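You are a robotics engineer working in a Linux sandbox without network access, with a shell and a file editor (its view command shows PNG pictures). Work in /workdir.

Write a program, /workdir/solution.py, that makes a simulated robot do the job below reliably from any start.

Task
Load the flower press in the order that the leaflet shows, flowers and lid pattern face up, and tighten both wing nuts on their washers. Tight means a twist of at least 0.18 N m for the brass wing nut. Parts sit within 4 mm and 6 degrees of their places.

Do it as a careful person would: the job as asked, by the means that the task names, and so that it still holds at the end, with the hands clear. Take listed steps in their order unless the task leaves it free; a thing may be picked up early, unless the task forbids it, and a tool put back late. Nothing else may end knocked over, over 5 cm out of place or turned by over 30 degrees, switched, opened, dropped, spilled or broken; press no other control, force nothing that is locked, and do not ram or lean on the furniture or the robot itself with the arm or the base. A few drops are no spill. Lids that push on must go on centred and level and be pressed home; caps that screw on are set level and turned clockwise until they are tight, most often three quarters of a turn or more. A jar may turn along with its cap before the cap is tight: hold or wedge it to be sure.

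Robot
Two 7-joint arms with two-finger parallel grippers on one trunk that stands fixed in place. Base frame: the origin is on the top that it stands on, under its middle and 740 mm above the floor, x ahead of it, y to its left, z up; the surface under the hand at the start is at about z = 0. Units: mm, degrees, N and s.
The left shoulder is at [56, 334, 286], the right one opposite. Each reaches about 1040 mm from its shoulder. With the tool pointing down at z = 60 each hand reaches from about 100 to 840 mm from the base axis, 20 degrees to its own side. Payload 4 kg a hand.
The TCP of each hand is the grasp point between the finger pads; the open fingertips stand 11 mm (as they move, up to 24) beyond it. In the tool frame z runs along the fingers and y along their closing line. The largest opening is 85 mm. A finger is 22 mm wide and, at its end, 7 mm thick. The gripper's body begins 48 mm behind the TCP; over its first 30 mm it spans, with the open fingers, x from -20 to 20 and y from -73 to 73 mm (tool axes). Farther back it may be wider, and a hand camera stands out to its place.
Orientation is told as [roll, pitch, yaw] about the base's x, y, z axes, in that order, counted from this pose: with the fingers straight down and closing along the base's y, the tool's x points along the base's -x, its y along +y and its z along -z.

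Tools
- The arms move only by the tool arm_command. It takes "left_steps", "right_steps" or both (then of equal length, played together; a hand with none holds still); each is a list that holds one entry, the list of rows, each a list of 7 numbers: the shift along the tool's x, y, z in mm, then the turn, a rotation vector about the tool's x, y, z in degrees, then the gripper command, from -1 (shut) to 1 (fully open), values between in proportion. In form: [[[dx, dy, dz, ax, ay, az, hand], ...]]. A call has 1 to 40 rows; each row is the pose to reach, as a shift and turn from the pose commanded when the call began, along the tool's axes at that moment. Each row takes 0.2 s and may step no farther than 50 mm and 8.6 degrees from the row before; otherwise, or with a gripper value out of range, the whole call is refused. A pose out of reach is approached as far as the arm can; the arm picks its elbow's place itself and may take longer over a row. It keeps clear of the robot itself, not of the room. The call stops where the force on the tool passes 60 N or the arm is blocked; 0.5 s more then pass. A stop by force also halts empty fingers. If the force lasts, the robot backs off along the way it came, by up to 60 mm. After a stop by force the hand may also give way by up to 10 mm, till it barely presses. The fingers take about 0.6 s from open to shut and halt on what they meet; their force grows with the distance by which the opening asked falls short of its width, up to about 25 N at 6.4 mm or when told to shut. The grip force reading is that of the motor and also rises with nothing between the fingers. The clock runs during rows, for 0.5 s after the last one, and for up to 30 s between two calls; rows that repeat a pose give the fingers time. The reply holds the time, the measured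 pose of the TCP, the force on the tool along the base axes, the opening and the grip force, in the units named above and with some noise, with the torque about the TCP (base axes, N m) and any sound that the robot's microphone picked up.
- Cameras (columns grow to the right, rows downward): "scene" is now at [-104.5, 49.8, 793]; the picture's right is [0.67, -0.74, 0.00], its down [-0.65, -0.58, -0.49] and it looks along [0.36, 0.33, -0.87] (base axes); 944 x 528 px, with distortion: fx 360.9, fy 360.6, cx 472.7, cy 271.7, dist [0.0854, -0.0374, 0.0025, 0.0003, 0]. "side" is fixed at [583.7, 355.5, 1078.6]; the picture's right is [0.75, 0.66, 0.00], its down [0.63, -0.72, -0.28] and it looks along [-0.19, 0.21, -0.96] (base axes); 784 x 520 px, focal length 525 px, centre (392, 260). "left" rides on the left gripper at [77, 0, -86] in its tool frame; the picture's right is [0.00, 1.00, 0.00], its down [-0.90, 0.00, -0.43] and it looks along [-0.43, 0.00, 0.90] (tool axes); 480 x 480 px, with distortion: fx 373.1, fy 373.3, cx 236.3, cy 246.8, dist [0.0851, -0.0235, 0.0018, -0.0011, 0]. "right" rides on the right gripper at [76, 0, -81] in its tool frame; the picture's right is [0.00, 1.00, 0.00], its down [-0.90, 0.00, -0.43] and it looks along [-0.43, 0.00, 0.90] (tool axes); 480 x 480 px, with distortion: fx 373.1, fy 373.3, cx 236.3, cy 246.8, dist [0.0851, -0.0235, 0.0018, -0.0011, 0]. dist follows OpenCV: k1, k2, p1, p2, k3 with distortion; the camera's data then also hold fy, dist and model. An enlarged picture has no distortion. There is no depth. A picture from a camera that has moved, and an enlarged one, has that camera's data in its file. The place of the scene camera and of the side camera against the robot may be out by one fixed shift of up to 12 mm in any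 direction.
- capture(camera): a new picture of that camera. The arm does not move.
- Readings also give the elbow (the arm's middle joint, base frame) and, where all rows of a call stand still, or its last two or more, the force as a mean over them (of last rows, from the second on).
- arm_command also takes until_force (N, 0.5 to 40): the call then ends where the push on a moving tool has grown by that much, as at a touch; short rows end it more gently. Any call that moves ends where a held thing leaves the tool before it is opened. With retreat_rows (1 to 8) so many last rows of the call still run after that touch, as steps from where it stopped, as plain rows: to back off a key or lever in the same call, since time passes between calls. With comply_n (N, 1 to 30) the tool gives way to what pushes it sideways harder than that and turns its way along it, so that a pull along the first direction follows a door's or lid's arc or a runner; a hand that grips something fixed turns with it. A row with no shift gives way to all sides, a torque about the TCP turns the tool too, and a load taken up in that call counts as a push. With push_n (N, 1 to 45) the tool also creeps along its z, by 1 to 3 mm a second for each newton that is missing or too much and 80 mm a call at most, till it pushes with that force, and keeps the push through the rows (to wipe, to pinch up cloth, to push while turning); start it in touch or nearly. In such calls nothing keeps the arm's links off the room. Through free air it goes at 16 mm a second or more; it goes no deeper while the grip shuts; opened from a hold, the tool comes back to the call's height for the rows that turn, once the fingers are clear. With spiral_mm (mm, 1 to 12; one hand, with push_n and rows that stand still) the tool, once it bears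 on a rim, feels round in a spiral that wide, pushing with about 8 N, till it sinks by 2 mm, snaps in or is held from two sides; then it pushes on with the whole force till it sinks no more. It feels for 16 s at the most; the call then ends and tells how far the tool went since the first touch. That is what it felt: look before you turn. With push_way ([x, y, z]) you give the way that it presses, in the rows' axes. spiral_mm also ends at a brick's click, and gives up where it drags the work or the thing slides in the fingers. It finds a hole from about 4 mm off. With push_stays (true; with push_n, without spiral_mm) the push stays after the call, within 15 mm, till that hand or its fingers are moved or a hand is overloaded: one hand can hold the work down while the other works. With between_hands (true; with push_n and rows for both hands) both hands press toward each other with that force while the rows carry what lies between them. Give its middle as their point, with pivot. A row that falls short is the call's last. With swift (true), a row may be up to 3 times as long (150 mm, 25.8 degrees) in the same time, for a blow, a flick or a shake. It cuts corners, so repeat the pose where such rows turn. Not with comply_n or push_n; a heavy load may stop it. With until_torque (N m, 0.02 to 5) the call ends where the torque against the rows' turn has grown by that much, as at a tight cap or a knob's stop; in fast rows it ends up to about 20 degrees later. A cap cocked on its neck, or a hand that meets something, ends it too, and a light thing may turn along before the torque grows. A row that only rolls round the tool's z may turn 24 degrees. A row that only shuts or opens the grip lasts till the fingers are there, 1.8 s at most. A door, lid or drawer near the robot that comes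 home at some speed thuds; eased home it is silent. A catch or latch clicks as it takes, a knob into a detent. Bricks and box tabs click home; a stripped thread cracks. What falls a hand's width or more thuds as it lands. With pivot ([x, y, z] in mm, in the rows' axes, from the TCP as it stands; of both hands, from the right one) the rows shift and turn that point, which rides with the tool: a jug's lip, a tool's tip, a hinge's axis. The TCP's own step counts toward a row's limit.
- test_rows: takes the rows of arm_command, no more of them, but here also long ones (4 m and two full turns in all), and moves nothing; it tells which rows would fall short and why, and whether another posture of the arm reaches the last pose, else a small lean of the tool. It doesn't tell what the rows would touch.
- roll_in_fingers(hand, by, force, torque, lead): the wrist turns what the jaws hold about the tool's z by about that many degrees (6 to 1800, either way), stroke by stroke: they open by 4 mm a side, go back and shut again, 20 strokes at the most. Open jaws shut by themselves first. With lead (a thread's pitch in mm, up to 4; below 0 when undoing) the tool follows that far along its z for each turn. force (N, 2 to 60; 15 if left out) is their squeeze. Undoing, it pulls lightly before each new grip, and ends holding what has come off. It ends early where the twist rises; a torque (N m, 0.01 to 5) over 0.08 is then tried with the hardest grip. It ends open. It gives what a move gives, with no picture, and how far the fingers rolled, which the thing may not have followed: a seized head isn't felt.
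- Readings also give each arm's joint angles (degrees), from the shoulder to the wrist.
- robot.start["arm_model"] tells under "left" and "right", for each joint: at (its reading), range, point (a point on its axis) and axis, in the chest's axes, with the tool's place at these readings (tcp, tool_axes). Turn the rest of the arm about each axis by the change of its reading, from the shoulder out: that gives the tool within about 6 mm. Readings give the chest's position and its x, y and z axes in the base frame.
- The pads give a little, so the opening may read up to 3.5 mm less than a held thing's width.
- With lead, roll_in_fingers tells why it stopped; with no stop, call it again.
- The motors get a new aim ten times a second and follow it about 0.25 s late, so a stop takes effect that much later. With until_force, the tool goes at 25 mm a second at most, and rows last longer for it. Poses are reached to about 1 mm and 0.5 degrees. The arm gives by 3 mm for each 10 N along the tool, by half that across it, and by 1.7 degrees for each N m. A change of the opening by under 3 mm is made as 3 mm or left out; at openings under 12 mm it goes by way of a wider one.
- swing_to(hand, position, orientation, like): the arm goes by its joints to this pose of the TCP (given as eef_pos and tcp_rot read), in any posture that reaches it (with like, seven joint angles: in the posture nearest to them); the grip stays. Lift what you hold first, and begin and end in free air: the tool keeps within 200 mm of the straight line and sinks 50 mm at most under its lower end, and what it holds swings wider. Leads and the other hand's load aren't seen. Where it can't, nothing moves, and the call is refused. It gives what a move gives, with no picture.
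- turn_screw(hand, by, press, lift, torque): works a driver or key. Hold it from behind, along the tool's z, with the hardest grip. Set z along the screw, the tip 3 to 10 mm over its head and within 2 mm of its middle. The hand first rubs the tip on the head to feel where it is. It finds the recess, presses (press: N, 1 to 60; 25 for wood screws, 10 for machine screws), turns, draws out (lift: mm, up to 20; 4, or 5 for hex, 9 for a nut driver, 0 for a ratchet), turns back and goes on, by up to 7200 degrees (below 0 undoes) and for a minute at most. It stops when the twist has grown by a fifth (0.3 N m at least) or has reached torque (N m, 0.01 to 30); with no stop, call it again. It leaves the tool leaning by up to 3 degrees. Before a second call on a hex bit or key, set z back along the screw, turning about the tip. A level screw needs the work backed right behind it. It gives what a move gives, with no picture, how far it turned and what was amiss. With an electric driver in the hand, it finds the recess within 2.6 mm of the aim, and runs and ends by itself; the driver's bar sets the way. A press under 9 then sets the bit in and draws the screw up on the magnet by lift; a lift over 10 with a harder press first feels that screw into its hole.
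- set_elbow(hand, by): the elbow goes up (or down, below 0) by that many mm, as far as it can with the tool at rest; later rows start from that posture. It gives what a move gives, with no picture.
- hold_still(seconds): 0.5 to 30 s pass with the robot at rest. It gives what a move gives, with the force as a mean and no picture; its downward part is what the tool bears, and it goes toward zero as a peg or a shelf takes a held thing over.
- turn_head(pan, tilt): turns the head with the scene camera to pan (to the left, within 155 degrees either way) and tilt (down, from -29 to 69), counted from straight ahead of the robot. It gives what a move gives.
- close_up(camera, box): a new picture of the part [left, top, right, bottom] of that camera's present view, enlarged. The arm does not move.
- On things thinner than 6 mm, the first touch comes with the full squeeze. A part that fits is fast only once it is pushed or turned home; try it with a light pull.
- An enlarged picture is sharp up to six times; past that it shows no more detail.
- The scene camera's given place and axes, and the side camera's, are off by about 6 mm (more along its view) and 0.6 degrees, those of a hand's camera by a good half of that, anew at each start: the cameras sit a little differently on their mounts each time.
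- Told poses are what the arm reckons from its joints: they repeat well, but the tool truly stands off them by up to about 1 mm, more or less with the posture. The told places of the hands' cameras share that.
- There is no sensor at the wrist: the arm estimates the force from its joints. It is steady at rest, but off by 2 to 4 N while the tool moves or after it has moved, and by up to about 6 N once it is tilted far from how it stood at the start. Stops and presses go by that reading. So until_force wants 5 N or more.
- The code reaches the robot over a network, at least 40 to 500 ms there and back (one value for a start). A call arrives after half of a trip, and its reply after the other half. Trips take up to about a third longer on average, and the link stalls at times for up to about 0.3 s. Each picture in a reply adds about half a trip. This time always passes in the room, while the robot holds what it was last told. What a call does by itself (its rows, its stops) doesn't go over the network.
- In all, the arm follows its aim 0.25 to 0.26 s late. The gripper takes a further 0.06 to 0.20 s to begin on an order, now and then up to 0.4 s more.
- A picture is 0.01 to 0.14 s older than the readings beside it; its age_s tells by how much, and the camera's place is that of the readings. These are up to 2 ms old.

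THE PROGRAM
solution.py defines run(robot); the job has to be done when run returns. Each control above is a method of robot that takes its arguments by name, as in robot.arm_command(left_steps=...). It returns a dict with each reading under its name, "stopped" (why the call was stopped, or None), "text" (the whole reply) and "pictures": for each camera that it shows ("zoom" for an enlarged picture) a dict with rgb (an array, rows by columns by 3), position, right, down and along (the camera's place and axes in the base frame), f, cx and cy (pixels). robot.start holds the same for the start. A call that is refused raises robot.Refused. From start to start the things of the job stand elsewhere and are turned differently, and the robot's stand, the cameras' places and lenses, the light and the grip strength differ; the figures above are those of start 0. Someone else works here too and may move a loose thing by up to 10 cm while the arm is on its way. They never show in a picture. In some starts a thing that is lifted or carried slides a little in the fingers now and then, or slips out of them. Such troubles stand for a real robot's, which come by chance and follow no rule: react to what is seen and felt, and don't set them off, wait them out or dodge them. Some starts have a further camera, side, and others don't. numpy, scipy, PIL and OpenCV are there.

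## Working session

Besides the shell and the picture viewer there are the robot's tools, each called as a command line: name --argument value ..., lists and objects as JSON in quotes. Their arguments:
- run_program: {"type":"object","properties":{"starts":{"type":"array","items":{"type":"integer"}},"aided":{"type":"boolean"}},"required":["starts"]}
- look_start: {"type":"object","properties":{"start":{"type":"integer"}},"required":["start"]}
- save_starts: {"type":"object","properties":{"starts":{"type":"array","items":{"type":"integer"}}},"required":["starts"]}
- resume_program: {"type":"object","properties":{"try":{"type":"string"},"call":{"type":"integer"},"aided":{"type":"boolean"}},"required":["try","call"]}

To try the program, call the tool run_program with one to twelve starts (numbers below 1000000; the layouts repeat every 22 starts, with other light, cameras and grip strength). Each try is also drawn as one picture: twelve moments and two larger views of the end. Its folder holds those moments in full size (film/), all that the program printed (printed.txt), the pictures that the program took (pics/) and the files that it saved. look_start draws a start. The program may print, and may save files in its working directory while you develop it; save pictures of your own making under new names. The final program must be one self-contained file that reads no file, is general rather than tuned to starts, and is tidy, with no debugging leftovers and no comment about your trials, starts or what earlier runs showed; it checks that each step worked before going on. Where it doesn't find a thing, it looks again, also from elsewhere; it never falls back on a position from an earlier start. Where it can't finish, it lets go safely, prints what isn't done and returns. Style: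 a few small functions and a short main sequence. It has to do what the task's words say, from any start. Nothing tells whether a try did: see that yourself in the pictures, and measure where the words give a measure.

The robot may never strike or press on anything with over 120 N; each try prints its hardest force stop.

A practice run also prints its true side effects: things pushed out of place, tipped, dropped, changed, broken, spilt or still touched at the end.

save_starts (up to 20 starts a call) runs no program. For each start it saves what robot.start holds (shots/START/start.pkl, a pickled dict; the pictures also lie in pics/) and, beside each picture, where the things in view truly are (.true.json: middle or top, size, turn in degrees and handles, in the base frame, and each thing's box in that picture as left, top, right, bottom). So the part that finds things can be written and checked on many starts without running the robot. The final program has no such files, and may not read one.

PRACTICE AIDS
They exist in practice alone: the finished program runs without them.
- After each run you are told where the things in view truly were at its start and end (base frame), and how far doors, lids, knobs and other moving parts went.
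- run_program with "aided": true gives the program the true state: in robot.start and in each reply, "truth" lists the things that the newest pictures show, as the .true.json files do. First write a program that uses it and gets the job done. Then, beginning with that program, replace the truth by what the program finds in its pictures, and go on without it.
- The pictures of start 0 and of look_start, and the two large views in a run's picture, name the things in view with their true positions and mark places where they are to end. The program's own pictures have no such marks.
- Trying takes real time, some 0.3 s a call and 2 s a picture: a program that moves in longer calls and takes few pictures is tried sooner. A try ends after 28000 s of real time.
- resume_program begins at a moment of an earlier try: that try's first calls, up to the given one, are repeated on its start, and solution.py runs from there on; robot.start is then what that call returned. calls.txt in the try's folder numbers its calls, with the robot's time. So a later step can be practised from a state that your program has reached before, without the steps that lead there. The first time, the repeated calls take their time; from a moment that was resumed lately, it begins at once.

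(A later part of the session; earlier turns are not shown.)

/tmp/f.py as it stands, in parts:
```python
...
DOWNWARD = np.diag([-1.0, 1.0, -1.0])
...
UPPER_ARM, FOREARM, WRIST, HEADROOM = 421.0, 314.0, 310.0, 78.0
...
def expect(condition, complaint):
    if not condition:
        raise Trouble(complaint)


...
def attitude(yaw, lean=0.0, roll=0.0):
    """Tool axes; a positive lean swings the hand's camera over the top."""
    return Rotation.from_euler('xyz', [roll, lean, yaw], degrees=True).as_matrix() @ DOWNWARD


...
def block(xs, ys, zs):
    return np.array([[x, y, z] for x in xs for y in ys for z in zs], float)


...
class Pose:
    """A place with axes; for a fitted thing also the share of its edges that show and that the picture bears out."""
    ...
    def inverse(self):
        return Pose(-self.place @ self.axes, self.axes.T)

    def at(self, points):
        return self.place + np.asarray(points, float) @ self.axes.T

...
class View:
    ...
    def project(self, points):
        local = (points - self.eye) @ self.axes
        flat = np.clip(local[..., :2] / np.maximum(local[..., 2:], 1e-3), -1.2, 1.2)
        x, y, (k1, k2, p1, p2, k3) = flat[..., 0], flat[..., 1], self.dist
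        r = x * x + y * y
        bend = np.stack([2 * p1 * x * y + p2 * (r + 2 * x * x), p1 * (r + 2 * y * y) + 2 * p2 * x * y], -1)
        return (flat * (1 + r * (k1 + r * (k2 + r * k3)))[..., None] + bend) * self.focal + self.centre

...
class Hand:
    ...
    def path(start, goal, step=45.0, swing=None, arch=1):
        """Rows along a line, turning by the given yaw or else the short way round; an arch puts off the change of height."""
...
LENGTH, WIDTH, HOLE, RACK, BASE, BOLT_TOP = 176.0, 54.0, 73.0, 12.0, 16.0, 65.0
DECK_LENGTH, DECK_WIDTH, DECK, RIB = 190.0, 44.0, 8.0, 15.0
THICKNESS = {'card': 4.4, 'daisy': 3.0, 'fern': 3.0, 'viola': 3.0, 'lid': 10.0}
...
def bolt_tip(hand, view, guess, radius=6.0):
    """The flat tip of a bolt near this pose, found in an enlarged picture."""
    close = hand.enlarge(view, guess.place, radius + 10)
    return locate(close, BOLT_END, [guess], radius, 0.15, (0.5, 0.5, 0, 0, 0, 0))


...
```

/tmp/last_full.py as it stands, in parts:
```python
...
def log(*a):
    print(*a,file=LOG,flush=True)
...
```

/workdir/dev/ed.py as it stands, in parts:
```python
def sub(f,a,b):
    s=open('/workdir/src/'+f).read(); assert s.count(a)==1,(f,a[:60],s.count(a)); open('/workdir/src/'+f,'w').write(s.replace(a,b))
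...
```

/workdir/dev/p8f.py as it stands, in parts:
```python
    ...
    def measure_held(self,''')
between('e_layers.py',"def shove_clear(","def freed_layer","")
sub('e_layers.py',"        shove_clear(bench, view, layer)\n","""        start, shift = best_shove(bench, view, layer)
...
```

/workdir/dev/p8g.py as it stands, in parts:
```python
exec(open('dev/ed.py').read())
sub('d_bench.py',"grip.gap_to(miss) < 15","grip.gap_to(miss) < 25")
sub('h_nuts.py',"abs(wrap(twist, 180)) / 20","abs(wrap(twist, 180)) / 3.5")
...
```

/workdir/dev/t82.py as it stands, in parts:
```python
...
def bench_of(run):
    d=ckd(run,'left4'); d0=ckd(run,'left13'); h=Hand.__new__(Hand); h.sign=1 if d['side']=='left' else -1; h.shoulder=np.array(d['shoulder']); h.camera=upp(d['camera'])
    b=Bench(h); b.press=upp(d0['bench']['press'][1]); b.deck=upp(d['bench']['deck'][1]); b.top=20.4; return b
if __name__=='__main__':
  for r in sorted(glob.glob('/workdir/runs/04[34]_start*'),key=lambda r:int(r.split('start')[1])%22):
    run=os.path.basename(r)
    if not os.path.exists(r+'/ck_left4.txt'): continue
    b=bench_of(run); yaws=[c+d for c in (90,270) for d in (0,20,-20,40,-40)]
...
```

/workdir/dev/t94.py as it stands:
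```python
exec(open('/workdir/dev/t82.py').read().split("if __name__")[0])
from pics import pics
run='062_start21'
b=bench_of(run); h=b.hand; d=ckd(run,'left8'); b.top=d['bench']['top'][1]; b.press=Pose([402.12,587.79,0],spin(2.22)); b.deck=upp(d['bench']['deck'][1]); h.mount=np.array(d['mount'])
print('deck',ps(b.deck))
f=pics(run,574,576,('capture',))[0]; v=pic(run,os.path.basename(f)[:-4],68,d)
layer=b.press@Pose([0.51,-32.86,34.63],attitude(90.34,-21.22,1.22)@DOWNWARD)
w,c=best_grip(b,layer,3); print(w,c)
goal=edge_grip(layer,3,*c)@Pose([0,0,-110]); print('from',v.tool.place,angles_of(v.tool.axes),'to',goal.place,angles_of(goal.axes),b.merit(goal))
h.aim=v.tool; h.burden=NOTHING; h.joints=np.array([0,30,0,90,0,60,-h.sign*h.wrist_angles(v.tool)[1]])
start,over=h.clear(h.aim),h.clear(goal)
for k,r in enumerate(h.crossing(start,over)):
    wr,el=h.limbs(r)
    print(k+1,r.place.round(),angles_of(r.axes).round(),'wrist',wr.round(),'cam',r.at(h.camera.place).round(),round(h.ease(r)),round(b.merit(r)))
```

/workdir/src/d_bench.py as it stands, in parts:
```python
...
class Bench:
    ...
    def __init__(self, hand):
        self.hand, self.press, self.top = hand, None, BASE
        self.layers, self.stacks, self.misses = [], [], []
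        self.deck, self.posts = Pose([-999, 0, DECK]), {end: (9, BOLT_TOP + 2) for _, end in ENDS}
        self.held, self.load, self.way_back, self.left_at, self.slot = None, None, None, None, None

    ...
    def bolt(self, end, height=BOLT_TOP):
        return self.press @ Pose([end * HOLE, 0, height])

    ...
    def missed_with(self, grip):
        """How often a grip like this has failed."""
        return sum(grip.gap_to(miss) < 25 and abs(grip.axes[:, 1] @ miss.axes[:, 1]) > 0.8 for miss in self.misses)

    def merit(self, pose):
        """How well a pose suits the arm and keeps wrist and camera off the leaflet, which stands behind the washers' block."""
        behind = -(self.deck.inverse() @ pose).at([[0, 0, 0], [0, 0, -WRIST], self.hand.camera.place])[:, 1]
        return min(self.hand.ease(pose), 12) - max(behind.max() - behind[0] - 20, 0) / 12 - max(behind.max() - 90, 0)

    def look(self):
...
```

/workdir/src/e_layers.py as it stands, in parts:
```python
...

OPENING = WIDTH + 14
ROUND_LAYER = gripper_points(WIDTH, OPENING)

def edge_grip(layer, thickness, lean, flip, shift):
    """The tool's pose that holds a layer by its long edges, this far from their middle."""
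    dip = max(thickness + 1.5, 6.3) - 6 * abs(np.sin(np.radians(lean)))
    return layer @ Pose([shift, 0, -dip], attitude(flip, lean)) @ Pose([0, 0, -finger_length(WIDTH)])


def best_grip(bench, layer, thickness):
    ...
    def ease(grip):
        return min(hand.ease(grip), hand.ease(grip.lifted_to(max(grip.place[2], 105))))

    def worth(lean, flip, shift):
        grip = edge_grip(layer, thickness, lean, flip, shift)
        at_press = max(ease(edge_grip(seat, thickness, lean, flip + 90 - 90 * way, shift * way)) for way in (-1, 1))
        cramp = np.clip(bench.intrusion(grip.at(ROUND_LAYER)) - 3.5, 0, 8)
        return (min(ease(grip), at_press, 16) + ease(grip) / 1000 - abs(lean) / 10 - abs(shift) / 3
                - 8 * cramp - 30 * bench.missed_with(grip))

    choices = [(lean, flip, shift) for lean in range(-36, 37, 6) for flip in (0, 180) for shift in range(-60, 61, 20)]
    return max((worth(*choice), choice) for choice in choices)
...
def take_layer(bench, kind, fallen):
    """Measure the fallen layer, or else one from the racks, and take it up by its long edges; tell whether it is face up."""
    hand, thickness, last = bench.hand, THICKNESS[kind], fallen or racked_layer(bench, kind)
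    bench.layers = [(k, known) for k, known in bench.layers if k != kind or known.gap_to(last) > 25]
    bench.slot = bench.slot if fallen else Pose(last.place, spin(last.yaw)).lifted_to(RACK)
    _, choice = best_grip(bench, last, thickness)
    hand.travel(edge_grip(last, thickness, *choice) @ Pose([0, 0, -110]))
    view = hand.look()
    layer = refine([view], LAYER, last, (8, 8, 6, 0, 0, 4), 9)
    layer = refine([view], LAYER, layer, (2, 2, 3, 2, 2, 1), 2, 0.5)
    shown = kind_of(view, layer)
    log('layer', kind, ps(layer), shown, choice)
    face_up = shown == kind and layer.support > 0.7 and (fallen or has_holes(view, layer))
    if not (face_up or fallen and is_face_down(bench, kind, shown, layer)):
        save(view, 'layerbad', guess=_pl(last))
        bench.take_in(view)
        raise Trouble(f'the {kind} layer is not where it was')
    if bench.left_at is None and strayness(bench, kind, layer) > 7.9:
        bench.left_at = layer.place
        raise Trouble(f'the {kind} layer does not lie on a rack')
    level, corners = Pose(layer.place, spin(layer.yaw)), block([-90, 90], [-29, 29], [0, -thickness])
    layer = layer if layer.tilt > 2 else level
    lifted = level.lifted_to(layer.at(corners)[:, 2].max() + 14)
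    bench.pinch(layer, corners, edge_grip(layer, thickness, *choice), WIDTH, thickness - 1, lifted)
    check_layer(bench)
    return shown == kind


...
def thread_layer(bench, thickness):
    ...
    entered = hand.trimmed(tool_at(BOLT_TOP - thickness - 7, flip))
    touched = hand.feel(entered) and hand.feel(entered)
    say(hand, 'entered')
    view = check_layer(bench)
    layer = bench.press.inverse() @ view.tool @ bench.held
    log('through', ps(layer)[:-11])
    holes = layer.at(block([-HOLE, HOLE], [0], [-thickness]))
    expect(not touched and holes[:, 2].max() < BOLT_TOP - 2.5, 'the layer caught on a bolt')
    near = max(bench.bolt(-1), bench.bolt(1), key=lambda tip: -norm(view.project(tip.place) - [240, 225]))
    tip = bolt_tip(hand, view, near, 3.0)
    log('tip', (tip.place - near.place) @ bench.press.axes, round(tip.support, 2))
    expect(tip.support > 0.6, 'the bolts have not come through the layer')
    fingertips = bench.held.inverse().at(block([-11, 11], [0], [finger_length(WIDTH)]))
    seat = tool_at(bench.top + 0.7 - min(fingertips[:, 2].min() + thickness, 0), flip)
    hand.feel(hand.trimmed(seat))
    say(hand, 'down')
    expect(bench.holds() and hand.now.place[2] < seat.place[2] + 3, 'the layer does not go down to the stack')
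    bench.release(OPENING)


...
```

```bash
cd /workdir; cat src/h_nuts.py
```

```text
# Standing a wing nut up and setting it on its bolt

def settled(bench, view, nut):
    """The nut's pose slid along the line of sight until it rests on the surface that it is nearest to."""
    low = nut.at(NUT_CORNERS)[:, 2].min()
    drop = min((level - low for level in (0, DECK, bench.press.place[2] + bench.top)), key=abs)
    return Pose(view.slid(nut.place, nut.place[2] + drop), nut.axes) if abs(drop) < 3 else nut


def nut_near(bench, nut):
    """An enlarged picture from where the hand is, and the nut in it near this pose and the same way round."""
    close = close_look(bench, nut.at(NUT_MIDDLE), 32)
    seen = nut_in(close, nut.at(NUT_MIDDLE), 12, nut)
    log('nut', ps(seen))
    expect(seen.support > 0.6, 'the nut is not where it was')
    return close, seen if seen.axes[:, 0] @ nut.axes[:, 0] > 0 else seen.turned(UP * 180)


def measure_nut(bench, nut):
    """The nut that rests on a surface near this pose."""
    return settled(bench, *nut_near(bench, nut))


def close_in(bench, nut, grip_for):
    """Hover a little way behind the grip for a nut, and measure the nut until both agree."""
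    for _ in range(3):
        grip = grip_for(nut)
        expect(bench.hand.ease(grip) > -3, 'the nut is out of reach as it lies')
        bench.hand.travel(grip @ HOVER)
        nut = measure_nut(bench, nut)
        change = grip.inverse() @ grip_for(nut)
        if norm(change.place) < 6 and norm(turn_of(change.axes)) < 8:
            return nut
        expect(norm(turn_of(change.axes)) < 30, 'the nut does not lie as it did')
    raise Trouble('the nut does not keep still')


def top_grip(nut, twist, lean, shift):
    """A grip from above, turned by this much from the line of the wings; also the width and the depth that it takes."""
    corners, yaw = nut.at(NUT_CORNERS), nut.yaw + 90 + twist
    across = corners @ spin(yaw)[:, 1]
    middle = (corners[across < across.min() + 1].mean(0) + corners[across > across.max() - 1].mean(0)) / 2
    height = max(corners[:, 2].min() + 0.5 + abs(lean) / 5, middle[2] - 8)
    tips = Pose([*middle[:2], height], attitude(yaw, lean)) + spin(yaw)[:, 0] * shift
    return tips @ Pose([0, 0, -finger_length(np.ptp(across))]), np.ptp(across), middle[2] - height


def best_top_grip(bench, nut, twists):
    """The worth, twist, lean and shift of the plainest grip that clears the press, has the nut in sight and has not failed."""
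    def worth(twist, lean, shift):
        grip, width, _ = top_grip(nut, twist, lean, shift)
        return (grip_worth(bench, grip, width, nut.at(NUT_MIDDLE), 1)
                - abs(wrap(twist, 180)) / 3.5 - abs(lean) / 2 - abs(shift) / 2)

    return max((worth(twist, lean, shift), twist, lean, shift)
               for twist in twists for lean in (0, 12, -12) for shift in (0, 5, -5))


def take_from_above(bench, nut, twists):
    worth, *choice = best_top_grip(bench, nut, twists)
    if worth < CRAMPED and bench.make_room(nut.at(NUT_CORNERS)):
        worth, *choice = best_top_grip(bench, nut, twists)
    log('twist', np.round(choice), round(worth), round(bench.clearance(nut.at(NUT_CORNERS))))
    bench.hand.grip(top_grip(nut, *choice)[1] + 10)
    nut = close_in(bench, nut, lambda nut: top_grip(nut, *choice)[0])
    grip, width, depth = top_grip(nut, *choice)
    bench.pinch(nut, NUT_CORNERS, grip, width, depth - 1)


def leaning_grip(nut):
    """The grip on a lying nut's wing tips from which the hand can stand it up."""
    corner = Pose(nut.at(UP * 14.5), attitude(bearing(nut.axes[:, 2]), 50)).lifted_to(nut.at(NUT_CORNERS)[:, 2].min() + 1)
    return corner @ Pose([11, 0, -finger_length(SPAN)])


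def over_lid(bench, end, axes):
    """The tool's pose with these axes that holds the nut just over the middle of the lid, a little towards one end."""
    nut = Pose([0, 0, 0], axes) @ bench.held
    fingertips = block([-11, 11], [0], [finger_length(bench.hand.gap)]) @ axes.T
    low = np.vstack([nut.at(NUT_CORNERS), fingertips])[:, 2].min()
    return Pose(bench.press.at([15 * end, 0, bench.top + 0.6 - low]) - nut.at(NUT_MIDDLE) * [1, 1, 0], axes)


def set_down(bench, pose):
    """Lower the held nut to the lid, let it go and draw back; tell how it was laid and how it lies."""
    hand = bench.hand
    hand.travel(pose + UP * 20)
    hand.feel(hand.trimmed(pose), 6)
    say(hand, 'set down')
    expect(bench.holds(), 'the nut has slipped out of the fingers')
    laid = hand.now @ bench.held
    bench.release(SPAN + 11)
    hand.move(hand.aim @ Pose([0, 0, -45]), step=15)
    return laid, measure_nut(bench, laid)


def lay_on_lid(bench, end, nut):
    """Bring a nut to the lid: upright, or lying with its wings level and to a side from which the hand can lean in."""
    def worth(pose):
        laid = pose @ bench.held
        grips = [leaning_grip(Pose(laid.place, spin(play) @ laid.axes)) for play in (-20, 20) if laid.tilt > 45]
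        return min(bench.merit(grip) for grip in grips + [pose]) + sum(bench.hand.ease(grip) for grip in grips) / 100

    for _ in range(4):
        take_from_above(bench, nut, [*range(0, 360, 30), *(bench.press.yaw - nut.yaw + np.arange(0, 360, 90))])
        lean = angles_of(bench.hand.aim.axes)[1]
        held = Pose(UP, attitude(0, lean)) @ bench.held
        lean -= np.copysign(np.clip(held.tilt - 92, 0, 30), held.axes[0, 2]) * (bench.hand.gap > SPAN - 2)
        bench.find_press()
        laid, nut = set_down(bench, max((over_lid(bench, end, attitude(yaw, lean)) for yaw in range(0, 360, 10)), key=worth))
        if nut.tilt < 15 or nut.tilt < 104 and nut.axes[:, 2] @ laid.axes[:, 2] > 0.93:
            return nut
    raise Trouble('the nut does not lie as it is laid')


def stand_up(bench, end, nut):
    """Take a nut that lies on the lid with the hand leaning one way, and set it down with the hand leaning the other."""
    nut = close_in(bench, nut, leaning_grip)
    bench.pinch(nut, NUT_CORNERS, leaning_grip(nut), SPAN, 2.5)
    check_part(bench, NUT)
    yaw, lean, _ = angles_of(bench.hand.aim.axes)
    lean = max(lean - (bench.hand.aim @ bench.held).tilt + 10, -40)
    poses = (over_lid(bench, end, attitude(yaw + k, lean)) for k in sorted(range(-180, 180, 15), key=abs))
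    _, nut = set_down(bench, max(poses, key=bench.merit))
    expect(nut.tilt < 15, 'the nut did not stay upright')
    return nut


def fit_nut(bench, end):
    """Find a wing nut, get it upright and set it on a bolt."""
    if bench.left_at is not None and nut_on(bench, end):
        return
    nut, _ = find_part(bench, end, brass_spots, nut_in, NUT_MIDDLE, 36)
    nut = lay_on_lid(bench, end, nut)
    take_from_above(bench, stand_up(bench, end, nut) if nut.tilt > 45 else nut, (0, 180))
    check_part(bench, NUT)
    expect((bench.hand.aim @ bench.held).tilt < 15, 'the nut did not stay upright')
    put_on_bolt(bench, end, NUT, LEAD_IN - 0.4)
    expect(nut_on(bench, end), 'the nut does not stand on the bolt')


def nut_on(bench, end):
    """The nut that stands on this bolt, or None."""
    view = bench.find_press()
    guess = bench.bolt(end, BOLT_TOP - LEAD_IN - 3)
    nut = nut_in(bench.hand.enlarge(view, guess.at(NUT_MIDDLE), 28), guess.at(NUT_MIDDLE), 6)
    log('NUT ON?', ps(nut), nut.place - guess.place)
    return nut if nut.support > 0.6 and nut.tilt < 8 and nut.gap_to(guess) < 3 and nut.place[2] < BOLT_TOP - 2 else None


# Tightening

PUSH, TIGHT, LEAST_TIGHT = 40.0, 0.35, 0.24
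BOLT_TIP = Shape([ring(2)], pitch=0.3)


def on_wings(nut, turned=0.0, depth=-1.5, lean=(0, 0, 0)):
    """The tool's pose with the wings between the fingertips, which are aimed this far under the top of the hub."""
    hub = Pose(nut.place + UP * (HUB_HEIGHT - depth), turn(lean) @ attitude(nut.yaw - turned))
    return hub @ Pose([0, 0, -finger_length(4)])


def reach_over(bench, end):
    """Measure the nut on a bolt from close by, and bring the open fingers round it with half a turn to go."""
    hand, nut = bench.hand, nut_on(bench, end)
    expect(nut, 'there is no nut on the bolt')
    flip = max((0, 180), key=lambda flip: min(hand.ease(on_wings(nut, flip + turned)) for turned in range(0, 181, 15)))
    nut = nut.turned(UP * flip)
    hand.grip(SPAN + 11)
    hand.travel(on_wings(nut) + UP * 45)
    _, nut = nut_near(bench, nut)
    log('over', ps(nut))
    expect(nut.tilt < 8, 'the nut does not stand on the bolt')
    nut = Pose(nut.place, spin(nut.yaw))
    hand.sink(on_wings(nut))
    return nut


def shut_on_wings(hand):
    hand.grip(0)
    expect(2 < hand.gap < 6, 'the fingers have not shut on the wings')


def let_go_of_wings(hand, nut, turned):
    """Take the weight off before opening, and open wide before rising."""
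    hand.move(on_wings(nut, turned, 1), step=6)
    hand.grip(SPAN + 11)


def swing_back(hand, nut):
    """Go back by half a turn with the fingers open; tell the nut's pose one stroke further down."""
    nut, turned = nut + UP * -PITCH / 2, wrap(nut.yaw - angles_of(hand.aim.axes)[0] - 90) + 90
    hand.play([on_wings(nut, angle) for angle in (*np.linspace(turned, 0, 9), 0)])
    return nut


def free_stroke(hand, nut):
    """Half a turn of a nut that runs freely, under a light push that keeps the press still."""
    shut_on_wings(hand)
    hand.play([on_wings(nut, turned, 5.5) for turned in (0, *np.linspace(0, 180, 9), 180)])
    say(hand, 'free')
    let_go_of_wings(hand, nut, 180)


def follow_press(bench, end, nut):
    """Look past the fingers at the lid, to see how far the press has turned along with the nut; tell its yaw."""
    view, lid = bench.hand.look(), Pose(UP)
    pivot = Pose(nut.place, bench.press.axes).lifted_to(bench.press.place[2] + bench.top)
    for angle in (0, -3, -6, -10, -14, -19):
        if lid.support < 0.9:
            fit = refine([view], LID, pivot.turned(UP * angle) @ Pose([-end * HOLE, 0, 0]), (1, 1, 0, 0, 0, 2), 2.5, 0.8)
            lid = max(lid, fit, key=lambda pose: pose.support)
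    log('   lid', round(wrap(lid.yaw - pivot.yaw), 1), round(lid.support, 2), round(lid.seen, 2))
    if lid.support > 0.78:
        bench.press = lid + UP * -bench.top
    return bench.press.yaw


def idle_twists(hand, nut):
    """What the twist reads while the open fingers turn on nothing; this offset differs from posture to posture."""
    twists = []
    for turned in range(10, 121, 10):
        hand.move(on_wings(nut, turned), step=4)
        twists.append(hand.torque[2])
    swing_back(hand, nut)
    log('IDLE', np.array(twists))
    return twists


def net_twist(twists, count):
    """The mean of so many last readings of the twist, less what they were before the nut came down."""
    return np.mean(twists[-count:]) - np.median(twists[:-7])


def firm_stroke(bench, end, nut, twists):
    """Up to half a turn in small steps, noting the twist; tell the twist if the nut has got tight.

    The hand bears down hard and leans towards the far end of the press, so that the table's friction holds it."""
    hand, give, lean = bench.hand, np.zeros(3), bench.press.axes[:, 1] * -3 * end
    yaw = follow_press(bench, end, nut)
    shut_on_wings(hand)
    try:
        for turned in [0] * 5 + list(range(10, 181, 10)):
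            give += (hand.force - UP * PUSH) / [3, 3, 4] * (0.3 if turned else 1)
            expect(not hand.move(on_wings(nut, turned, 0, lean) + give, step=4), 'the hand was stopped on the nut')
            twists += [hand.torque[2]] if turned else []
            log('  firm', turned, hand.force, hand.torque[2], give, hand.gap, round(wrap(angles_of(hand.now.axes)[0] - nut.yaw + turned), 1))
            if net_twist(twists, 4) > TIGHT:
                return net_twist(twists, 4)
            if turned and turned % 20 == 0 and abs(wrap(follow_press(bench, end, nut) - yaw)) > 6:
                expect(net_twist(twists, 2) > LEAST_TIGHT, 'the press turns along before the nut is tight')
                return net_twist(twists, 2)
        return None
    finally:
        hand.move(on_wings(nut, turned - 10, 0, lean) + give)
        let_go_of_wings(hand, nut, turned - 10)


def gap_under(bench, nut):
    """How far a nut on a bolt stands over its washer, told by where the bolt's tip shows in its hub."""
    close, nut = nut_near(bench, nut)
    hub = close.slid(nut.at(UP * HUB_HEIGHT), BOLT_TOP)
    tip = locate(close, BOLT_TIP, [Pose(hub)], 1.5, 0.1, (0.5, 0.5, 0, 0, 0, 0))
    expect(tip.support > 0.5, 'the bolt does not show in the nut')
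    slant = (hub - close.eye)[:2] / (close.eye - hub)[2]
    over_tip = (hub - tip.place)[:2] @ slant / (slant @ slant)
    log('GAP %.2f tip %.2f' % (BOLT_TOP + over_tip - HUB_HEIGHT - WASHER_THICKNESS - bench.top, tip.support))
    return BOLT_TOP + over_tip - HUB_HEIGHT - WASHER_THICKNESS - bench.top


def tighten_nut(bench, end):
    """Run a nut down its bolt and tighten it on its washer."""
    hand, nut = bench.hand, reach_over(bench, end)
    seat = bench.press.place[2] + bench.top + WASHER_THICKNESS
    while min(nut.place[2], BOLT_TOP - LEAD_IN) > seat + 1.7 * PITCH:
        free_stroke(hand, nut)
        follow_press(bench, end, nut)
        nut = swing_back(hand, nut)
    ck(bench, f'rundown{end}')
    twists = idle_twists(hand, nut)
    for _ in range(7):
        twist = firm_stroke(bench, end, nut, twists)
        if twist:
            nut = nut_on(bench, end)
            expect(nut and gap_under(bench, nut) < 0.3, 'the nut does not sit down on its washer')
            bench.posts[end] = SPAN / 2 + 2, seat + 20
            return print(f'A wing nut is tight at {twist:.2f} N m.')
        nut = swing_back(hand, nut)
    raise Trouble('the nut does not get tight')
```

```bash
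cd /workdir; md5sum solution.py; grep -n "def bolt_tip" -A22 src/c_boards.py; grep -n "def clutter" -A22 src/a_core.py; grep -n "def pixels" -A8 src/a_core.py;  grep -n "def gripper_points" -A14 src/*.py; cat dev/ld.py; cat dev/ed.py
```

```text
8cff398c40c6fc98a0ca0ca49c74077c  solution.py
165:def bolt_tip(hand, view, guess, radius=6.0):
166-    """The flat tip of a bolt near this pose, found in an enlarged picture."""
167-    close = hand.enlarge(view, guess.place, radius + 10)
168-    return locate(close, BOLT_END, [guess], radius, 0.15, (0.5, 0.5, 0, 0, 0, 0))
169-
170-
171-def bolts_in(hand, view, guess):
172-    """The press as its two bolts show it, their known spacing giving the height; None if they are not there."""
173-    tips = [bolt_tip(hand, view, guess @ Pose([x, 0, BOLT_TOP])) for x in (-HOLE, HOLE)]
174-    line = tips[1].place - tips[0].place
175-    middle = view.eye + (tips[0].place + line / 2 - view.eye) * 2 * HOLE / norm(line)
176-    press = Pose(middle - UP * BOLT_TOP, spin(bearing(line)))
177-    log('bolts', ps(press), [round(tip.support, 2) for tip in tips], round(norm(line), 2))
178-    return press if min(tip.support for tip in tips) > 0.6 and abs(norm(line) - 2 * HOLE) < 5 else None
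185:    def clutter(self, corners):
186-        """A map of all in the picture that is neither the bare blue table nor the convex body with these corners."""
187-        busy = (self.colour[..., 0] > self.colour[..., 2]).astype(np.float32)
188-        return cv2.fillConvexPoly(busy, cv2.convexHull(self.project(corners).astype(np.int32)), 0)
189-
190-    def plan(self, pose, half, grain=1.0):
191-        """A patch of a pose's x-y plane as seen from above: its x and y, its colours and which of them show."""
192-        x, y = np.meshgrid(*(np.arange(-h, h + grain / 2, grain) for h in half))
193-        places = self.project(pose.at(np.stack([x, y, 0 * x], -1)))
194-        return x, y, self.pixels(places), self.sees(places)
195-
196-
197-class Hand:
198-    """One arm with its gripper and camera."""
199-
200-    def __init__(self, robot, side):
201-        self.robot, self.side, self.sign = robot, side, 1 if side == 'left' else -1
202-        self.shoulder = np.array(robot.start['arm_model'][side]['point'][1]) + robot.start['chest position']
203-        self.mount, self.burden = np.zeros(6), NOTHING
204-        self.note(robot.start)
205-        self.aim, self.aim_gap = self.now, min(self.gap, 85.0)
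206-        self.camera = self.now.inverse() @ camera_pose(robot.start['pictures'][side])
207-
171:    def pixels(self, places, image=None):
172-        flat = places.reshape(-1, 2).astype(np.float32)
173-        padded = np.pad(flat, ((0, 1024 - len(flat) % 1024), (0, 0))).reshape(-1, 1024, 2)
174-        values = cv2.remap(self.colour if image is None else image, padded, None, cv2.INTER_LINEAR)
175-        values = values.reshape(padded.size // 2, -1)
176-        return values[:len(flat)].reshape(*places.shape[:-1], values.shape[1])
177-
178-    def sees(self, places):
179-        return self.pixels(places, self.clear)[..., 0] > 250
src/a_core.py:116:def gripper_points(width, opening):
src/a_core.py-117-    """Points all over the gripper as it closes from an opening to a width, in the tool frame."""
src/a_core.py-118-    across = np.outer([-1, 1], np.linspace(width / 2, opening / 2 + 8, 3)).ravel()
src/a_core.py-119-    return np.vstack([block(np.linspace(-11, 11, 5), across, finger_length(width) - np.array([0, 4, 8, 14, 24, 36])),
src/a_core.py-120-                      block(np.linspace(-19, 19, 5), np.linspace(-1, 1, 15) * (opening / 2 + 34), [finger_length(opening) - 42]),
src/a_core.py-121-                      block([-20, 20], np.linspace(-70, 70, 9), [-50, -75]), block([-45, 45], [-40, 0, 40], [-85, -120, -160])])
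src/a_core.py-122-
src/a_core.py-123-
src/a_core.py-124-# The robot
src/a_core.py-125-
src/a_core.py-126-def camera_pose(picture):
src/a_core.py-127-    axes = np.array([picture[k] for k in ('right', 'down', 'along')]).T
src/a_core.py-128-    return Pose(picture['position'], Rotation.from_matrix(axes).as_matrix())
src/a_core.py-129-
src/a_core.py-130-
import sys,glob,pickle,numpy as np,cv2,os,time
sys.path.insert(0,'/workdir/dev')
from mont import mont
np.set_printoptions(precision=2,suppress=True,linewidth=200)
for _f in sorted(glob.glob('/workdir/src/*.py')): exec(compile(open(_f).read(),_f,'exec'))
def log(*a): print(*a)
def load(path,mount=None):
    d=pickle.load(open(path,'rb'))
    v=View.__new__(View);v.__dict__.update(d)
    if 'tcp' in d: v.tool=Pose(d['tcp'],d['tool'])
    else: v.tool=Pose(*d['tool'])
    v.told=Pose(*d['told'])
    if mount is not None: v.correct(mount)
    v.prepare();return v
def bgr(v): return np.ascontiguousarray(v.rgb[:,:,::-1])
def draw(v,shape,pose,im=None,col=(0,255,0),up=1):
    if im is None:
        im=bgr(v);im[v.clear==0]=im[v.clear==0]//4*3+np.array([0,0,40],np.uint8)
        im=cv2.resize(im,None,fx=up,fy=up,interpolation=cv2.INTER_CUBIC)
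    if pose is not None:
        pts,_=shape.edges(v,pose)
        for u in ((v.project(pose.at(pts))+.5)*up-.5).round().astype(int):
            if 0<=u[0]<im.shape[1] and 0<=u[1]<im.shape[0]: im[u[1],u[0]]=col
    return im
def ps(p): return f'{p.place} ypr{angles_of(p.axes@DOWNWARD)} s{p.support:.2f}/{p.seen:.2f}'
import json
def ckd(run,name): return eval(open(f'/workdir/runs/{run}/ck_{name}.txt').read())
def upp(p): return Pose(p[0],np.array(p[1]))
def pic(run,name,gap,d):
    j=json.load(open(f'/workdir/runs/{run}/pics/{name}.json')); j['rgb']=cv2.imread(f'/workdir/runs/{run}/pics/{name}.png')[:,:,::-1].copy()
    class H: pass
    h=H();h.gap=gap;h.camera=upp(d['camera']);h.mount=np.array(d['mount']);h.now=camera_pose(j)@h.camera.inverse()
    return View(j,h)
def _pl(p): return None
def sub(f,a,b):
    s=open('/workdir/src/'+f).read(); assert s.count(a)==1,(f,a[:60],s.count(a)); open('/workdir/src/'+f,'w').write(s.replace(a,b))
def between(f,a,b,new):
    "replace from the start of a up to (not including) b"
    s=open('/workdir/src/'+f).read(); assert s.count(a)==1,(f,a,s.count(a)); i=s.index(a); j=s.index(b,i+len(a)) if b else len(s)
    open('/workdir/src/'+f,'w').write(s[:i]+new+s[j:])
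```

```bash
cd /workdir; sed -n '/^class Hand/,$p' src/a_core.py
```

```text
class Hand:
    """One arm with its gripper and camera."""

    def __init__(self, robot, side):
        self.robot, self.side, self.sign = robot, side, 1 if side == 'left' else -1
        self.shoulder = np.array(robot.start['arm_model'][side]['point'][1]) + robot.start['chest position']
        self.mount, self.burden = np.zeros(6), NOTHING
        self.note(robot.start)
        self.aim, self.aim_gap = self.now, min(self.gap, 85.0)
        self.camera = self.now.inverse() @ camera_pose(robot.start['pictures'][side])

    def note(self, reply):
        self.reply = reply
        self.now = Pose(reply[f'{self.side}_eef_pos'], attitude(*reply[f'{self.side}_tcp_rot'][::-1]))
        self.gap = reply[f'{self.side}_finger_gap']
        self.force = np.array(reply[f'{self.side}_wrist_force'])
        self.torque = np.array(reply[f'{self.side}_ft_torque'])
        self.joints = np.array(reply[f'{self.side}_joint angles'])

    def play(self, poses, **options):
        """Run through these poses, one a row; tell whether the arm was stopped on the way."""
        for first in range(0, len(poses), 40):
            part = poses[first:first + 40]
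            steps = [self.aim.inverse() @ pose for pose in part]
            rows = [np.r_[step.place, turn_of(step.axes), self.aim_gap / 42.5 - 1].tolist() for step in steps]
            self.note(self.robot.arm_command(**{f'{self.side}_steps': [rows]}, **options))
            self.aim = self.now if self.reply['stopped'] or 'out of reach' in self.reply['text'] else part[-1]
            if 'left the tool' in (self.reply['stopped'] or ''):
                self.burden = NOTHING
                raise Trouble('the part has slipped out of the fingers')
            if self.reply['stopped']:
                return True
        return False

    @staticmethod
    def path(start, goal, step=45.0, swing=None, arch=1):
        """Rows along a line, turning by the given yaw or else the short way round; an arch puts off the change of height."""
        begin, shift = angles_of(start.axes), goal.place - start.place
        change = wrap(angles_of(goal.axes) - begin)
        change[0] = change[0] if swing is None else swing
        count = int(max(norm(shift * [1, 1, arch]) / step, np.hypot(abs(change[0]) + abs(change[2]), change[1]) / 8.2)) + 1
        return [Pose(start.place + shift * [k, k, k ** arch], attitude(*(begin + change * k)))
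                for k in np.arange(1, count + 1) / count]

    def move(self, goal, step=45.0, rest=1, **options):
        return self.play(self.path(self.aim, goal, step) + [goal] * rest, **options)

    def feel(self, goal, force=8.0):
        """Go gently to a pose; tell whether something was touched before it."""
        return self.move(goal, step=4.0, until_force=force)

    def trimmed(self, goal):
        """The aim that makes up for what the joints fell short by in the last move."""
        expect(norm(self.aim.place - self.now.place) < 4 and 'out of reach' not in self.reply['text'],
               'the arm does not get there')
        return self.aim @ self.now.inverse() @ goal

    def sink(self, goal):
        """Come straight down to a pose exactly."""
        self.move(goal + UP * 9, step=10.0)
        for height in (4, 0):
            self.move(self.trimmed(goal + UP * height), rest=2)

    def grip(self, gap):
        self.aim_gap = float(np.clip(gap, 0, 85))
        self.play([self.aim])

    def limbs(self, pose):
        """The wrist, and the highest place that the elbow can take, with the tool at this pose."""
        wrist = pose.at([0, 0, -WRIST])
        line = wrist - self.shoulder
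        span = norm(line)
        along = np.clip((UPPER_ARM ** 2 + span ** 2 - FOREARM ** 2) / (2 * span), -UPPER_ARM, UPPER_ARM)
        above = UP - line * line[2] / span ** 2
        return wrist, self.shoulder + line / span * along + above / norm(above) * np.sqrt(UPPER_ARM ** 2 - along ** 2)

    def wrist_angles(self, pose):
        """The wrist's bend, and its twist from the middle of its range."""
        wrist, elbow = self.limbs(pose)
        x, y, z = (wrist - elbow) @ pose.axes
        return np.degrees(np.arctan2(np.hypot(x, y), z)), np.degrees(np.arctan2(y, x))

    def ease(self, pose):
        """How far the arm stays from its limits at this pose, and the wrist from bending backwards, roughly in degrees."""
        (wrist, elbow), (bend, twist) = self.limbs(pose), self.wrist_angles(pose)
        span, forearm = norm(wrist - self.shoulder), wrist - elbow
        inward = np.cross(np.cross(elbow - self.shoulder, forearm), forearm)
        droop = bearing(np.array([forearm / norm(forearm), inward / (norm(inward) + 1e-9)]) @ pose.axes[:, 2])
        return min((span - 245) / 2, (730 - span) / 2, 117 - bend, droop - 5, 175 - abs(twist))

    def easiest(self, poses, enough=20.0):
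        """The first of these poses that the arm takes with ease, or else the least strained one."""
        return max(poses, key=lambda pose: min(self.ease(pose), enough))

    def crossing(self, start, goal):
        """Rows between two high poses that turn the way round that the wrist allows and strain the arm least."""
        sweep = wrap(bearing(self.limbs(goal)[0] - self.shoulder) - bearing(self.limbs(start)[0] - self.shoulder))
        twist = wrap(self.wrist_angles(goal)[1] + 180 * (self.joints[5] < 0))
        wanted = twist + self.sign * self.joints[6] + sweep
        yaws = angles_of(start.axes)[0], angles_of(goal.axes)[0]
        swing = wanted + wrap(yaws[1] - yaws[0] - wanted)
        early, late = Pose(start.place, goal.axes), Pose(goal.place, start.axes)
        first, last = Pose(start.place, attitude(yaws[0])), Pose(goal.place, attitude(yaws[1]))
        arches = (3, 2, 1) if start.place[2] > goal.place[2] + 100 else (1,)
        ways = [self.path(start, goal, swing=swing, arch=arch) for arch in arches]
        ways += [self.path(start, first) + self.path(first, last, swing=swing, arch=arches[0]) + self.path(last, goal),
                 self.path(start, late, arch=arches[0]) + self.path(late, goal, swing=swing),
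                 self.path(start, early, swing=swing) + self.path(early, goal, arch=arches[0])]
        eases = [min(12.0, *(self.ease(pose) for pose in way)) for way in ways]
        return next(way for way, ease in zip(ways, eases) if ease >= max(eases) - 2)

    def clear(self, pose, height=0.0):
        """The pose raised to this height, and so far that the fingers and their load pass over all the work."""
        return pose.lifted_to(max(pose.place[2], height, HEADROOM + 35, HEADROOM - (self.burden @ pose.axes[2]).min()))

    def travel(self, goal, height=0.0):
        """Rise, cross over and come down at the pose."""
        self.unfold(goal)
        start, over = self.clear(self.aim, height), self.clear(goal, height)
        rows = self.path(self.aim, start) if start.place[2] > self.aim.place[2] else []
        expect(not self.play(rows + self.crossing(start, over) + [over] * 2), 'the arm was stopped on its way')
        self.unfold(goal)
        sag = self.limbs(self.aim)[1][2] - self.reply[f'{self.side}_elbow'][2]
        if sag > 25:
            with contextlib.suppress(self.robot.Refused):
                self.note(self.robot.set_elbow(hand=self.side, by=float(sag)))
        miss = self.now.place - self.aim.place
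        self.aim = self.now if norm(miss) > 2 else self.aim + 0.3 * miss
        if norm(self.aim.place - goal.place) > 1.5:
            expect(not self.move(goal, rest=2), 'the arm was stopped on its way')

    def unfold(self, goal):
        """If the shoulder or the wrist is bent backwards and the hand is empty, swing into the plain posture high over a pose."""
        if not self.burden.any() and (self.joints[5] < 0 or self.joints[1] < 0 and abs(self.joints[2]) > 60):
            say(self, 'unfold')
            high = goal.lifted_to(max(goal.place[2], 300))
            self.move(self.aim.lifted_to(high.place[2]))
            like = [-self.sign * bearing(high.place - self.shoulder), 25, 0, 65, 0, 90, -self.sign * self.wrist_angles(high)[1]]
            with contextlib.suppress(self.robot.Refused):
                self.note(self.robot.swing_to(hand=self.side, position=high.place.tolist(), like=np.array(like).tolist(),
                                              orientation=angles_of(high.axes)[::-1].tolist()))
                self.aim = self.now

    def stance(self, point, axes, distance, pixel=(240, 170)):
        """The pose with these axes from which the point shows at this pixel from this far."""
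        ray = self.camera.axes @ np.append((np.array(pixel) - 240) / 373, 1)
        return Pose(point - axes @ (self.camera.place + self.mount[:3] + distance * ray / norm(ray)), axes)

    def look(self):
        return View(self.robot.capture(camera=self.side)['pictures'][self.side], self)

    def enlarge(self, view, point, half):
        """A closer picture of what lies within this distance of a point of the present view."""
        size = np.clip(half * view.focal[0] / norm(point - view.eye), 40, 200)
        middle = np.clip(view.project(point), size, len(view.rgb) - size)
        box = np.round([*(middle - size), *(middle + size)]).astype(int).tolist()
        return View(self.robot.close_up(camera=self.side, box=box)['pictures']['zoom'], self)
```

```bash
cd /workdir; cat > /tmp/p1.py <<'EOF'
exec(open('dev/ed.py').read())
sub('e_layers.py','''    near = max(bench.bolt(-1), bench.bolt(1), key=lambda tip: -norm(view.project(tip.place) - [240, 225]))
    tip = bolt_tip(hand, view, near, 3.0)
    log('tip', (tip.place - near.place) @ bench.press.axes, round(tip.support, 2))
    expect(tip.support > 0.6, 'the bolts have not come through the layer')
''','''    tips = sorted((bench.bolt(-1), bench.bolt(1)), key=lambda tip: norm(view.project(tip.place) - [240, 225]))
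    expect(any(bolt_tip(hand, view, tip, 3.0).support > 0.6 for tip in tips), 'the bolts have not come through the layer')
''')
sub('d_bench.py','''    def merit(self, pose):
        """How well a pose suits the arm and keeps wrist and camera off the leaflet, which stands behind the washers' block."""
        behind = -(self.deck.inverse() @ pose).at([[0, 0, 0], [0, 0, -WRIST], self.hand.camera.place])[:, 1]
        return min(self.hand.ease(pose), 12) - max(behind.max() - behind[0] - 20, 0) / 12 - max(behind.max() - 90, 0)
''','''    def behind(self, pose):
        """How far TCP, wrist and camera lie behind the washers' block, where the leaflet stands."""
        return -(self.deck.inverse() @ pose).at([[0, 0, 0], [0, 0, -WRIST], self.hand.camera.place])[:, 1]

    def merit(self, pose):
        """How well a pose suits the arm and keeps it off the leaflet."""
        behind = self.behind(pose)
        return min(self.hand.ease(pose), 12) - max(behind.max() - behind[0] - 20, 0) / 12 - max(behind.max() - 90, 0)
''')
EOF
python /tmp/p1.py; ls runs | tail -30; ls runs/062_start21 | head -30; grep -h "^ *layer\|layer " runs/062_start21/log.txt | head -20; python dev/t94.py
```

```text
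054_start9
055_start13
056_start0
057_start9
058_start20
059_start3
060_start68
060_start69
060_start70
060_start71
060_start72
060_start74
060_start76
060_start77
060_start78
060_start79
060_start80
060_start83
061_start71
061_start78
061_start80
061_start9
062_start1
062_start11
062_start12
062_start17
062_start2
062_start21
062_start38
062_start81
calls.txt
ck_left1.txt
ck_left10.txt
ck_left11.txt
ck_left12.txt
ck_left13.txt
ck_left14.txt
ck_left2.txt
ck_left3.txt
ck_left4.txt
ck_left5.txt
ck_left6.txt
ck_left7.txt
ck_left8.txt
ck_left9.txt
ck_rundown-1.txt
film
film.png
log.txt
pics
printed.txt
solution.py
v001_fallen.pkl
v002_fallen.pkl
v003_fallen.pkl
v004_fallen.pkl
v005_fallen.pkl
v006_fallen.pkl
v007_fallen.pkl
v008_fallen.pkl
layer card [633.95 510.23  17.06] ypr[-0.65 -0.32 -0.17] s1.00/1.00 card (0, 180, 0)
layer card [408.88 676.52   4.5 ] ypr[13.74 -0.07 -0.08] s1.00/1.00 card (0, 180, 0)
DONE load layer 1 (card) 227.7
layer daisy [196.07 493.41  15.75] ypr[ 2.21 -0.17  0.23] s1.00/1.00 daisy (-18, 180, 0)
DONE load layer 2 (daisy) 313.4
layer card [636.26 676.27  17.15] ypr[-0.68 -0.27  0.43] s0.97/1.00 card (0, 180, 0)
DONE load layer 3 (card) 365.5
layer fern [635.09 593.35  15.85] ypr[-0.63 -0.33  0.2 ] s0.99/1.00 fern (0, 180, 0)
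layer fern [401.11 619.67  29.91] ypr[92.47 17.28  0.38] s1.00/1.00 fern (0, 180, 0)
DONE load layer 4 (fern) 467.0
layer card [192.81 576.05  16.71] ypr[2.23 0.22 0.33] s0.97/1.00 card (12, 0, 0)
DONE load layer 5 (card) 526.0
layer viola [189.2  659.15  15.42] ypr[ 2.24  0.16 -0.04] s1.00/1.00 viola (6, 0, 0)
layer viola [403.93 553.62  35.9 ] ypr[ 92.47 -21.66  -0.02] s0.99/1.00 viola (6, 0, 0)
DONE load layer 6 (viola) 663.1
layer card [199.48 410.46  16.74] ypr[ 2.19 -0.19  0.23] s1.00/1.00 card (-24, 180, 0)
DONE load layer 7 (card) 728.6
layer lid [632.94 427.35  22.51] ypr[-0.61 -0.28 -0.25] s0.99/1.00 lid (0, 180, 0)
DONE load layer 8 (lid) 794.4
deck [414.75 391.31   8.  ] ypr[-6.36  0.    0.  ] s0.00/0.00
12.417348059751637 (-36, 0, 0)
from [422.82 556.64 300.05] [172.05  -0.41   0.18] to [410.94 446.62 102.58] [ 91.24 -57.21   2.1 ] -119.8096888892974
1 [422. 548. 300.] [166.  -5.   0.] wrist [447. 544. 609.] cam [504. 529. 380.] 37 12
2 [421. 540. 299.] [160.  -9.   0.] wrist [468. 525. 605.] cam [506. 510. 373.] 34 12
3 [420. 531. 298.] [153. -14.   1.] wrist [486. 502. 599.] cam [506. 490. 365.] 31 11
4 [419. 523. 295.] [147. -18.   1.] wrist [501. 475. 590.] cam [504. 470. 354.] 30 10
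5 [418. 514. 289.] [141. -22.   1.] wrist [513. 444. 576.] cam [501. 450. 341.] 30 9
6 [417. 506. 282.] [135. -27.   1.] wrist [519. 411. 559.] cam [495. 431. 325.] 30 7
7 [416. 497. 271.] [129. -31.   1.] wrist [521. 377. 537.] cam [487. 412. 306.] 32 5
8 [416. 489. 256.] [122. -35.   1.] wrist [518. 341. 509.] cam [478. 395. 283.] 34 2
9 [415. 480. 238.] [116. -40.   2.] wrist [509. 306. 476.] cam [468. 378. 256.] 37 0
10 [414. 472. 215.] [110. -44.   2.] wrist [495. 272. 437.] cam [456. 364. 224.] 40 -21
11 [413. 464. 187.] [104. -48.   2.] wrist [477. 240. 392.] cam [443. 351. 187.] 44 -57
12 [412. 455. 153.] [ 97. -53.   2.] wrist [454. 212. 340.] cam [430. 341. 144.] 48 -90
13 [411. 447. 113.] [ 91. -57.   2.] wrist [428. 187. 281.] cam [417. 332.  95.] 47 -120
```

```bash
cd /workdir; cat > /tmp/p2.py <<'EOF'
exec(open('dev/ed.py').read())
sub('d_bench.py','Pose([-999, 0, DECK])','Pose([0, -9999, DECK])')
sub('e_layers.py','''OPENING = WIDTH + 14
''','''OPENING, STAND_OFF = WIDTH + 14, Pose([0, 0, -110])
''')
sub('e_layers.py','''                - 8 * cramp - 30 * bench.missed_with(grip))

    choices''','''                - 8 * cramp - 30 * bench.missed_with(grip) - max(bench.behind(grip @ STAND_OFF).max() - 90, 0) / 2)

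    choices''')
sub('e_layers.py','edge_grip(last, thickness, *choice) @ Pose([0, 0, -110])','edge_grip(last, thickness, *choice) @ STAND_OFF')
EOF
python /tmp/p2.py; python dev/t94.py | head -4
cat > dev/t95.py <<'EOF'
exec(open('/workdir/dev/t82.py').read().split("if __name__")[0])
import re
# racked layers: does the leaflet term ever bite?
for r in sorted(glob.glob('/workdir/runs/04[34]_start*')+glob.glob('/workdir/runs/062_start*'),key=lambda r:int(r.split('start')[1])%22):
    run=os.path.basename(r)
    if not os.path.exists(r+'/ck_left4.txt'): continue
    b=bench_of(run); out=[]
    for m in re.finditer(r'^layer (\w+) \[([^\]]*)\] ypr\[([^\]]*)\] s\S+ \w+ \((-?\d+), (\d+), (-?\d+)\)',open(r+'/log.txt').read(),re.M):
        p=np.array(m[2].split(),float); a=np.array(m[3].split(),float); L=Pose(p,attitude(*a)@DOWNWARD); c=tuple(int(m[k]) for k in (4,5,6))
        out.append(round(b.behind(edge_grip(L,THICKNESS[m[1]],*c)@STAND_OFF).max()))
    print(run,max(out),out)
EOF
python dev/t95.py
```

```text
deck [414.75 391.31   8.  ] ypr[-6.36  0.    0.  ] s0.00/0.00
8.750002980711798 (6, 0, -20)
from [422.82 556.64 300.05] [172.05  -0.41   0.18] to [408.81 504.35 147.83] [ 92.69 -15.22   1.18] 5.691499733308292
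1 [422. 552. 300.] [165.  -2.   0.] wrist [431. 551. 610.] cam [499. 532. 385.] 40 12
043_start22 28 [-112, -53, -271, -192, -162, 28, -206, -130, -32]
043_start23 25 [-57, -96, -223, -140, -189, -273, -8, 25]
062_start1 28 [-55, -96, -236, -220, -137, -181, -272, -9, -213, 28]
043_start24 -12 [-96, -105, -260, -177, -188, -270, -22, -12]
062_start2 -12 [-95, -88, -86, -105, -262, -178, -194, -191, -271, -23, -277, -12]
043_start25 22 [-97, -99, -89, -263, -179, -168, -175, -257, -10, -9, 22, -17]
043_start26 8 [-93, -74, -157, -160, -92, 8, -238, -257, -8]
043_start27 -27 [-292, -109, -190, -210, -128, -267, -27, -46]
043_start28 -23 [-106, -111, -272, -188, -193, -269, -29, -23]
044_start51 5 [-104, -85, -270, -186, -181, -269, 5, -22]
043_start30 8 [-280, -78, -162, -196, -112, -249, 8, -32]
044_start53 10 [-185, -104, -22, -154, -72, -266, -243, 10]
043_start31 14 [-187, -155, -104, -111, -21, -61, -152, -72, -269, -240, 14]
043_start32 -5 [-89, -130, -255, -152, -170, -211, -292, -47, -5]
043_start33 -12 [-92, -104, -259, -177, -184, -267, -22, -12]
062_start11 -14 [-119, -94, -134, -283, -285, -197, -196, -170, -252, -14, -15, -37]
044_start34 -5 [-86, -109, -252, -169, -195, -277, -24, -5]
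062_start12 -6 [-89, -109, -254, -213, -172, -194, -197, -279, -203, -25, -6]
044_start35 -4 [-87, -133, -253, -167, -218, -301, -50, -4]
044_start36 10 [-247, -76, -77, -84, -167, -161, -252, 10, -1]
044_start125 91 [-249, 14, -183, -63, -209, 91, -142, -143, -104]
062_start81 94 [-144, -145, 18, -60, -96, -205, -167, -239, -252, -236, -135, 94, -103]
044_start60 -6 [-169, -89, -106, -188, -6, -253, -265, -30]
062_start38 -4 [-168, -139, -86, -80, -100, -107, -39, -40, -39, -39, -40, -40, -186, -4, -124, -250, -126, -259, -30]
044_start39 -3 [-88, -102, -254, -169, -185, -264, -20, -3]
062_start17 1 [-90, -100, -254, -111, -172, -183, -261, -18, -171, -4, 1]
044_start40 -22 [-136, -105, -301, -217, -186, -267, -22, -54]
044_start41 0 [-247, -97, -172, -163, -17, -248, -81, 0]
044_start42 30 [-54, -144, -102, -20, -138, -184, -265, -220, 30]
044_start43 -1 [-308, -277, -81, -161, -226, -144, -230, -1, -61]
062_start21 -3 [-142, -283, -83, -304, -223, -262, -153, -233, -31, -3, -60]
```

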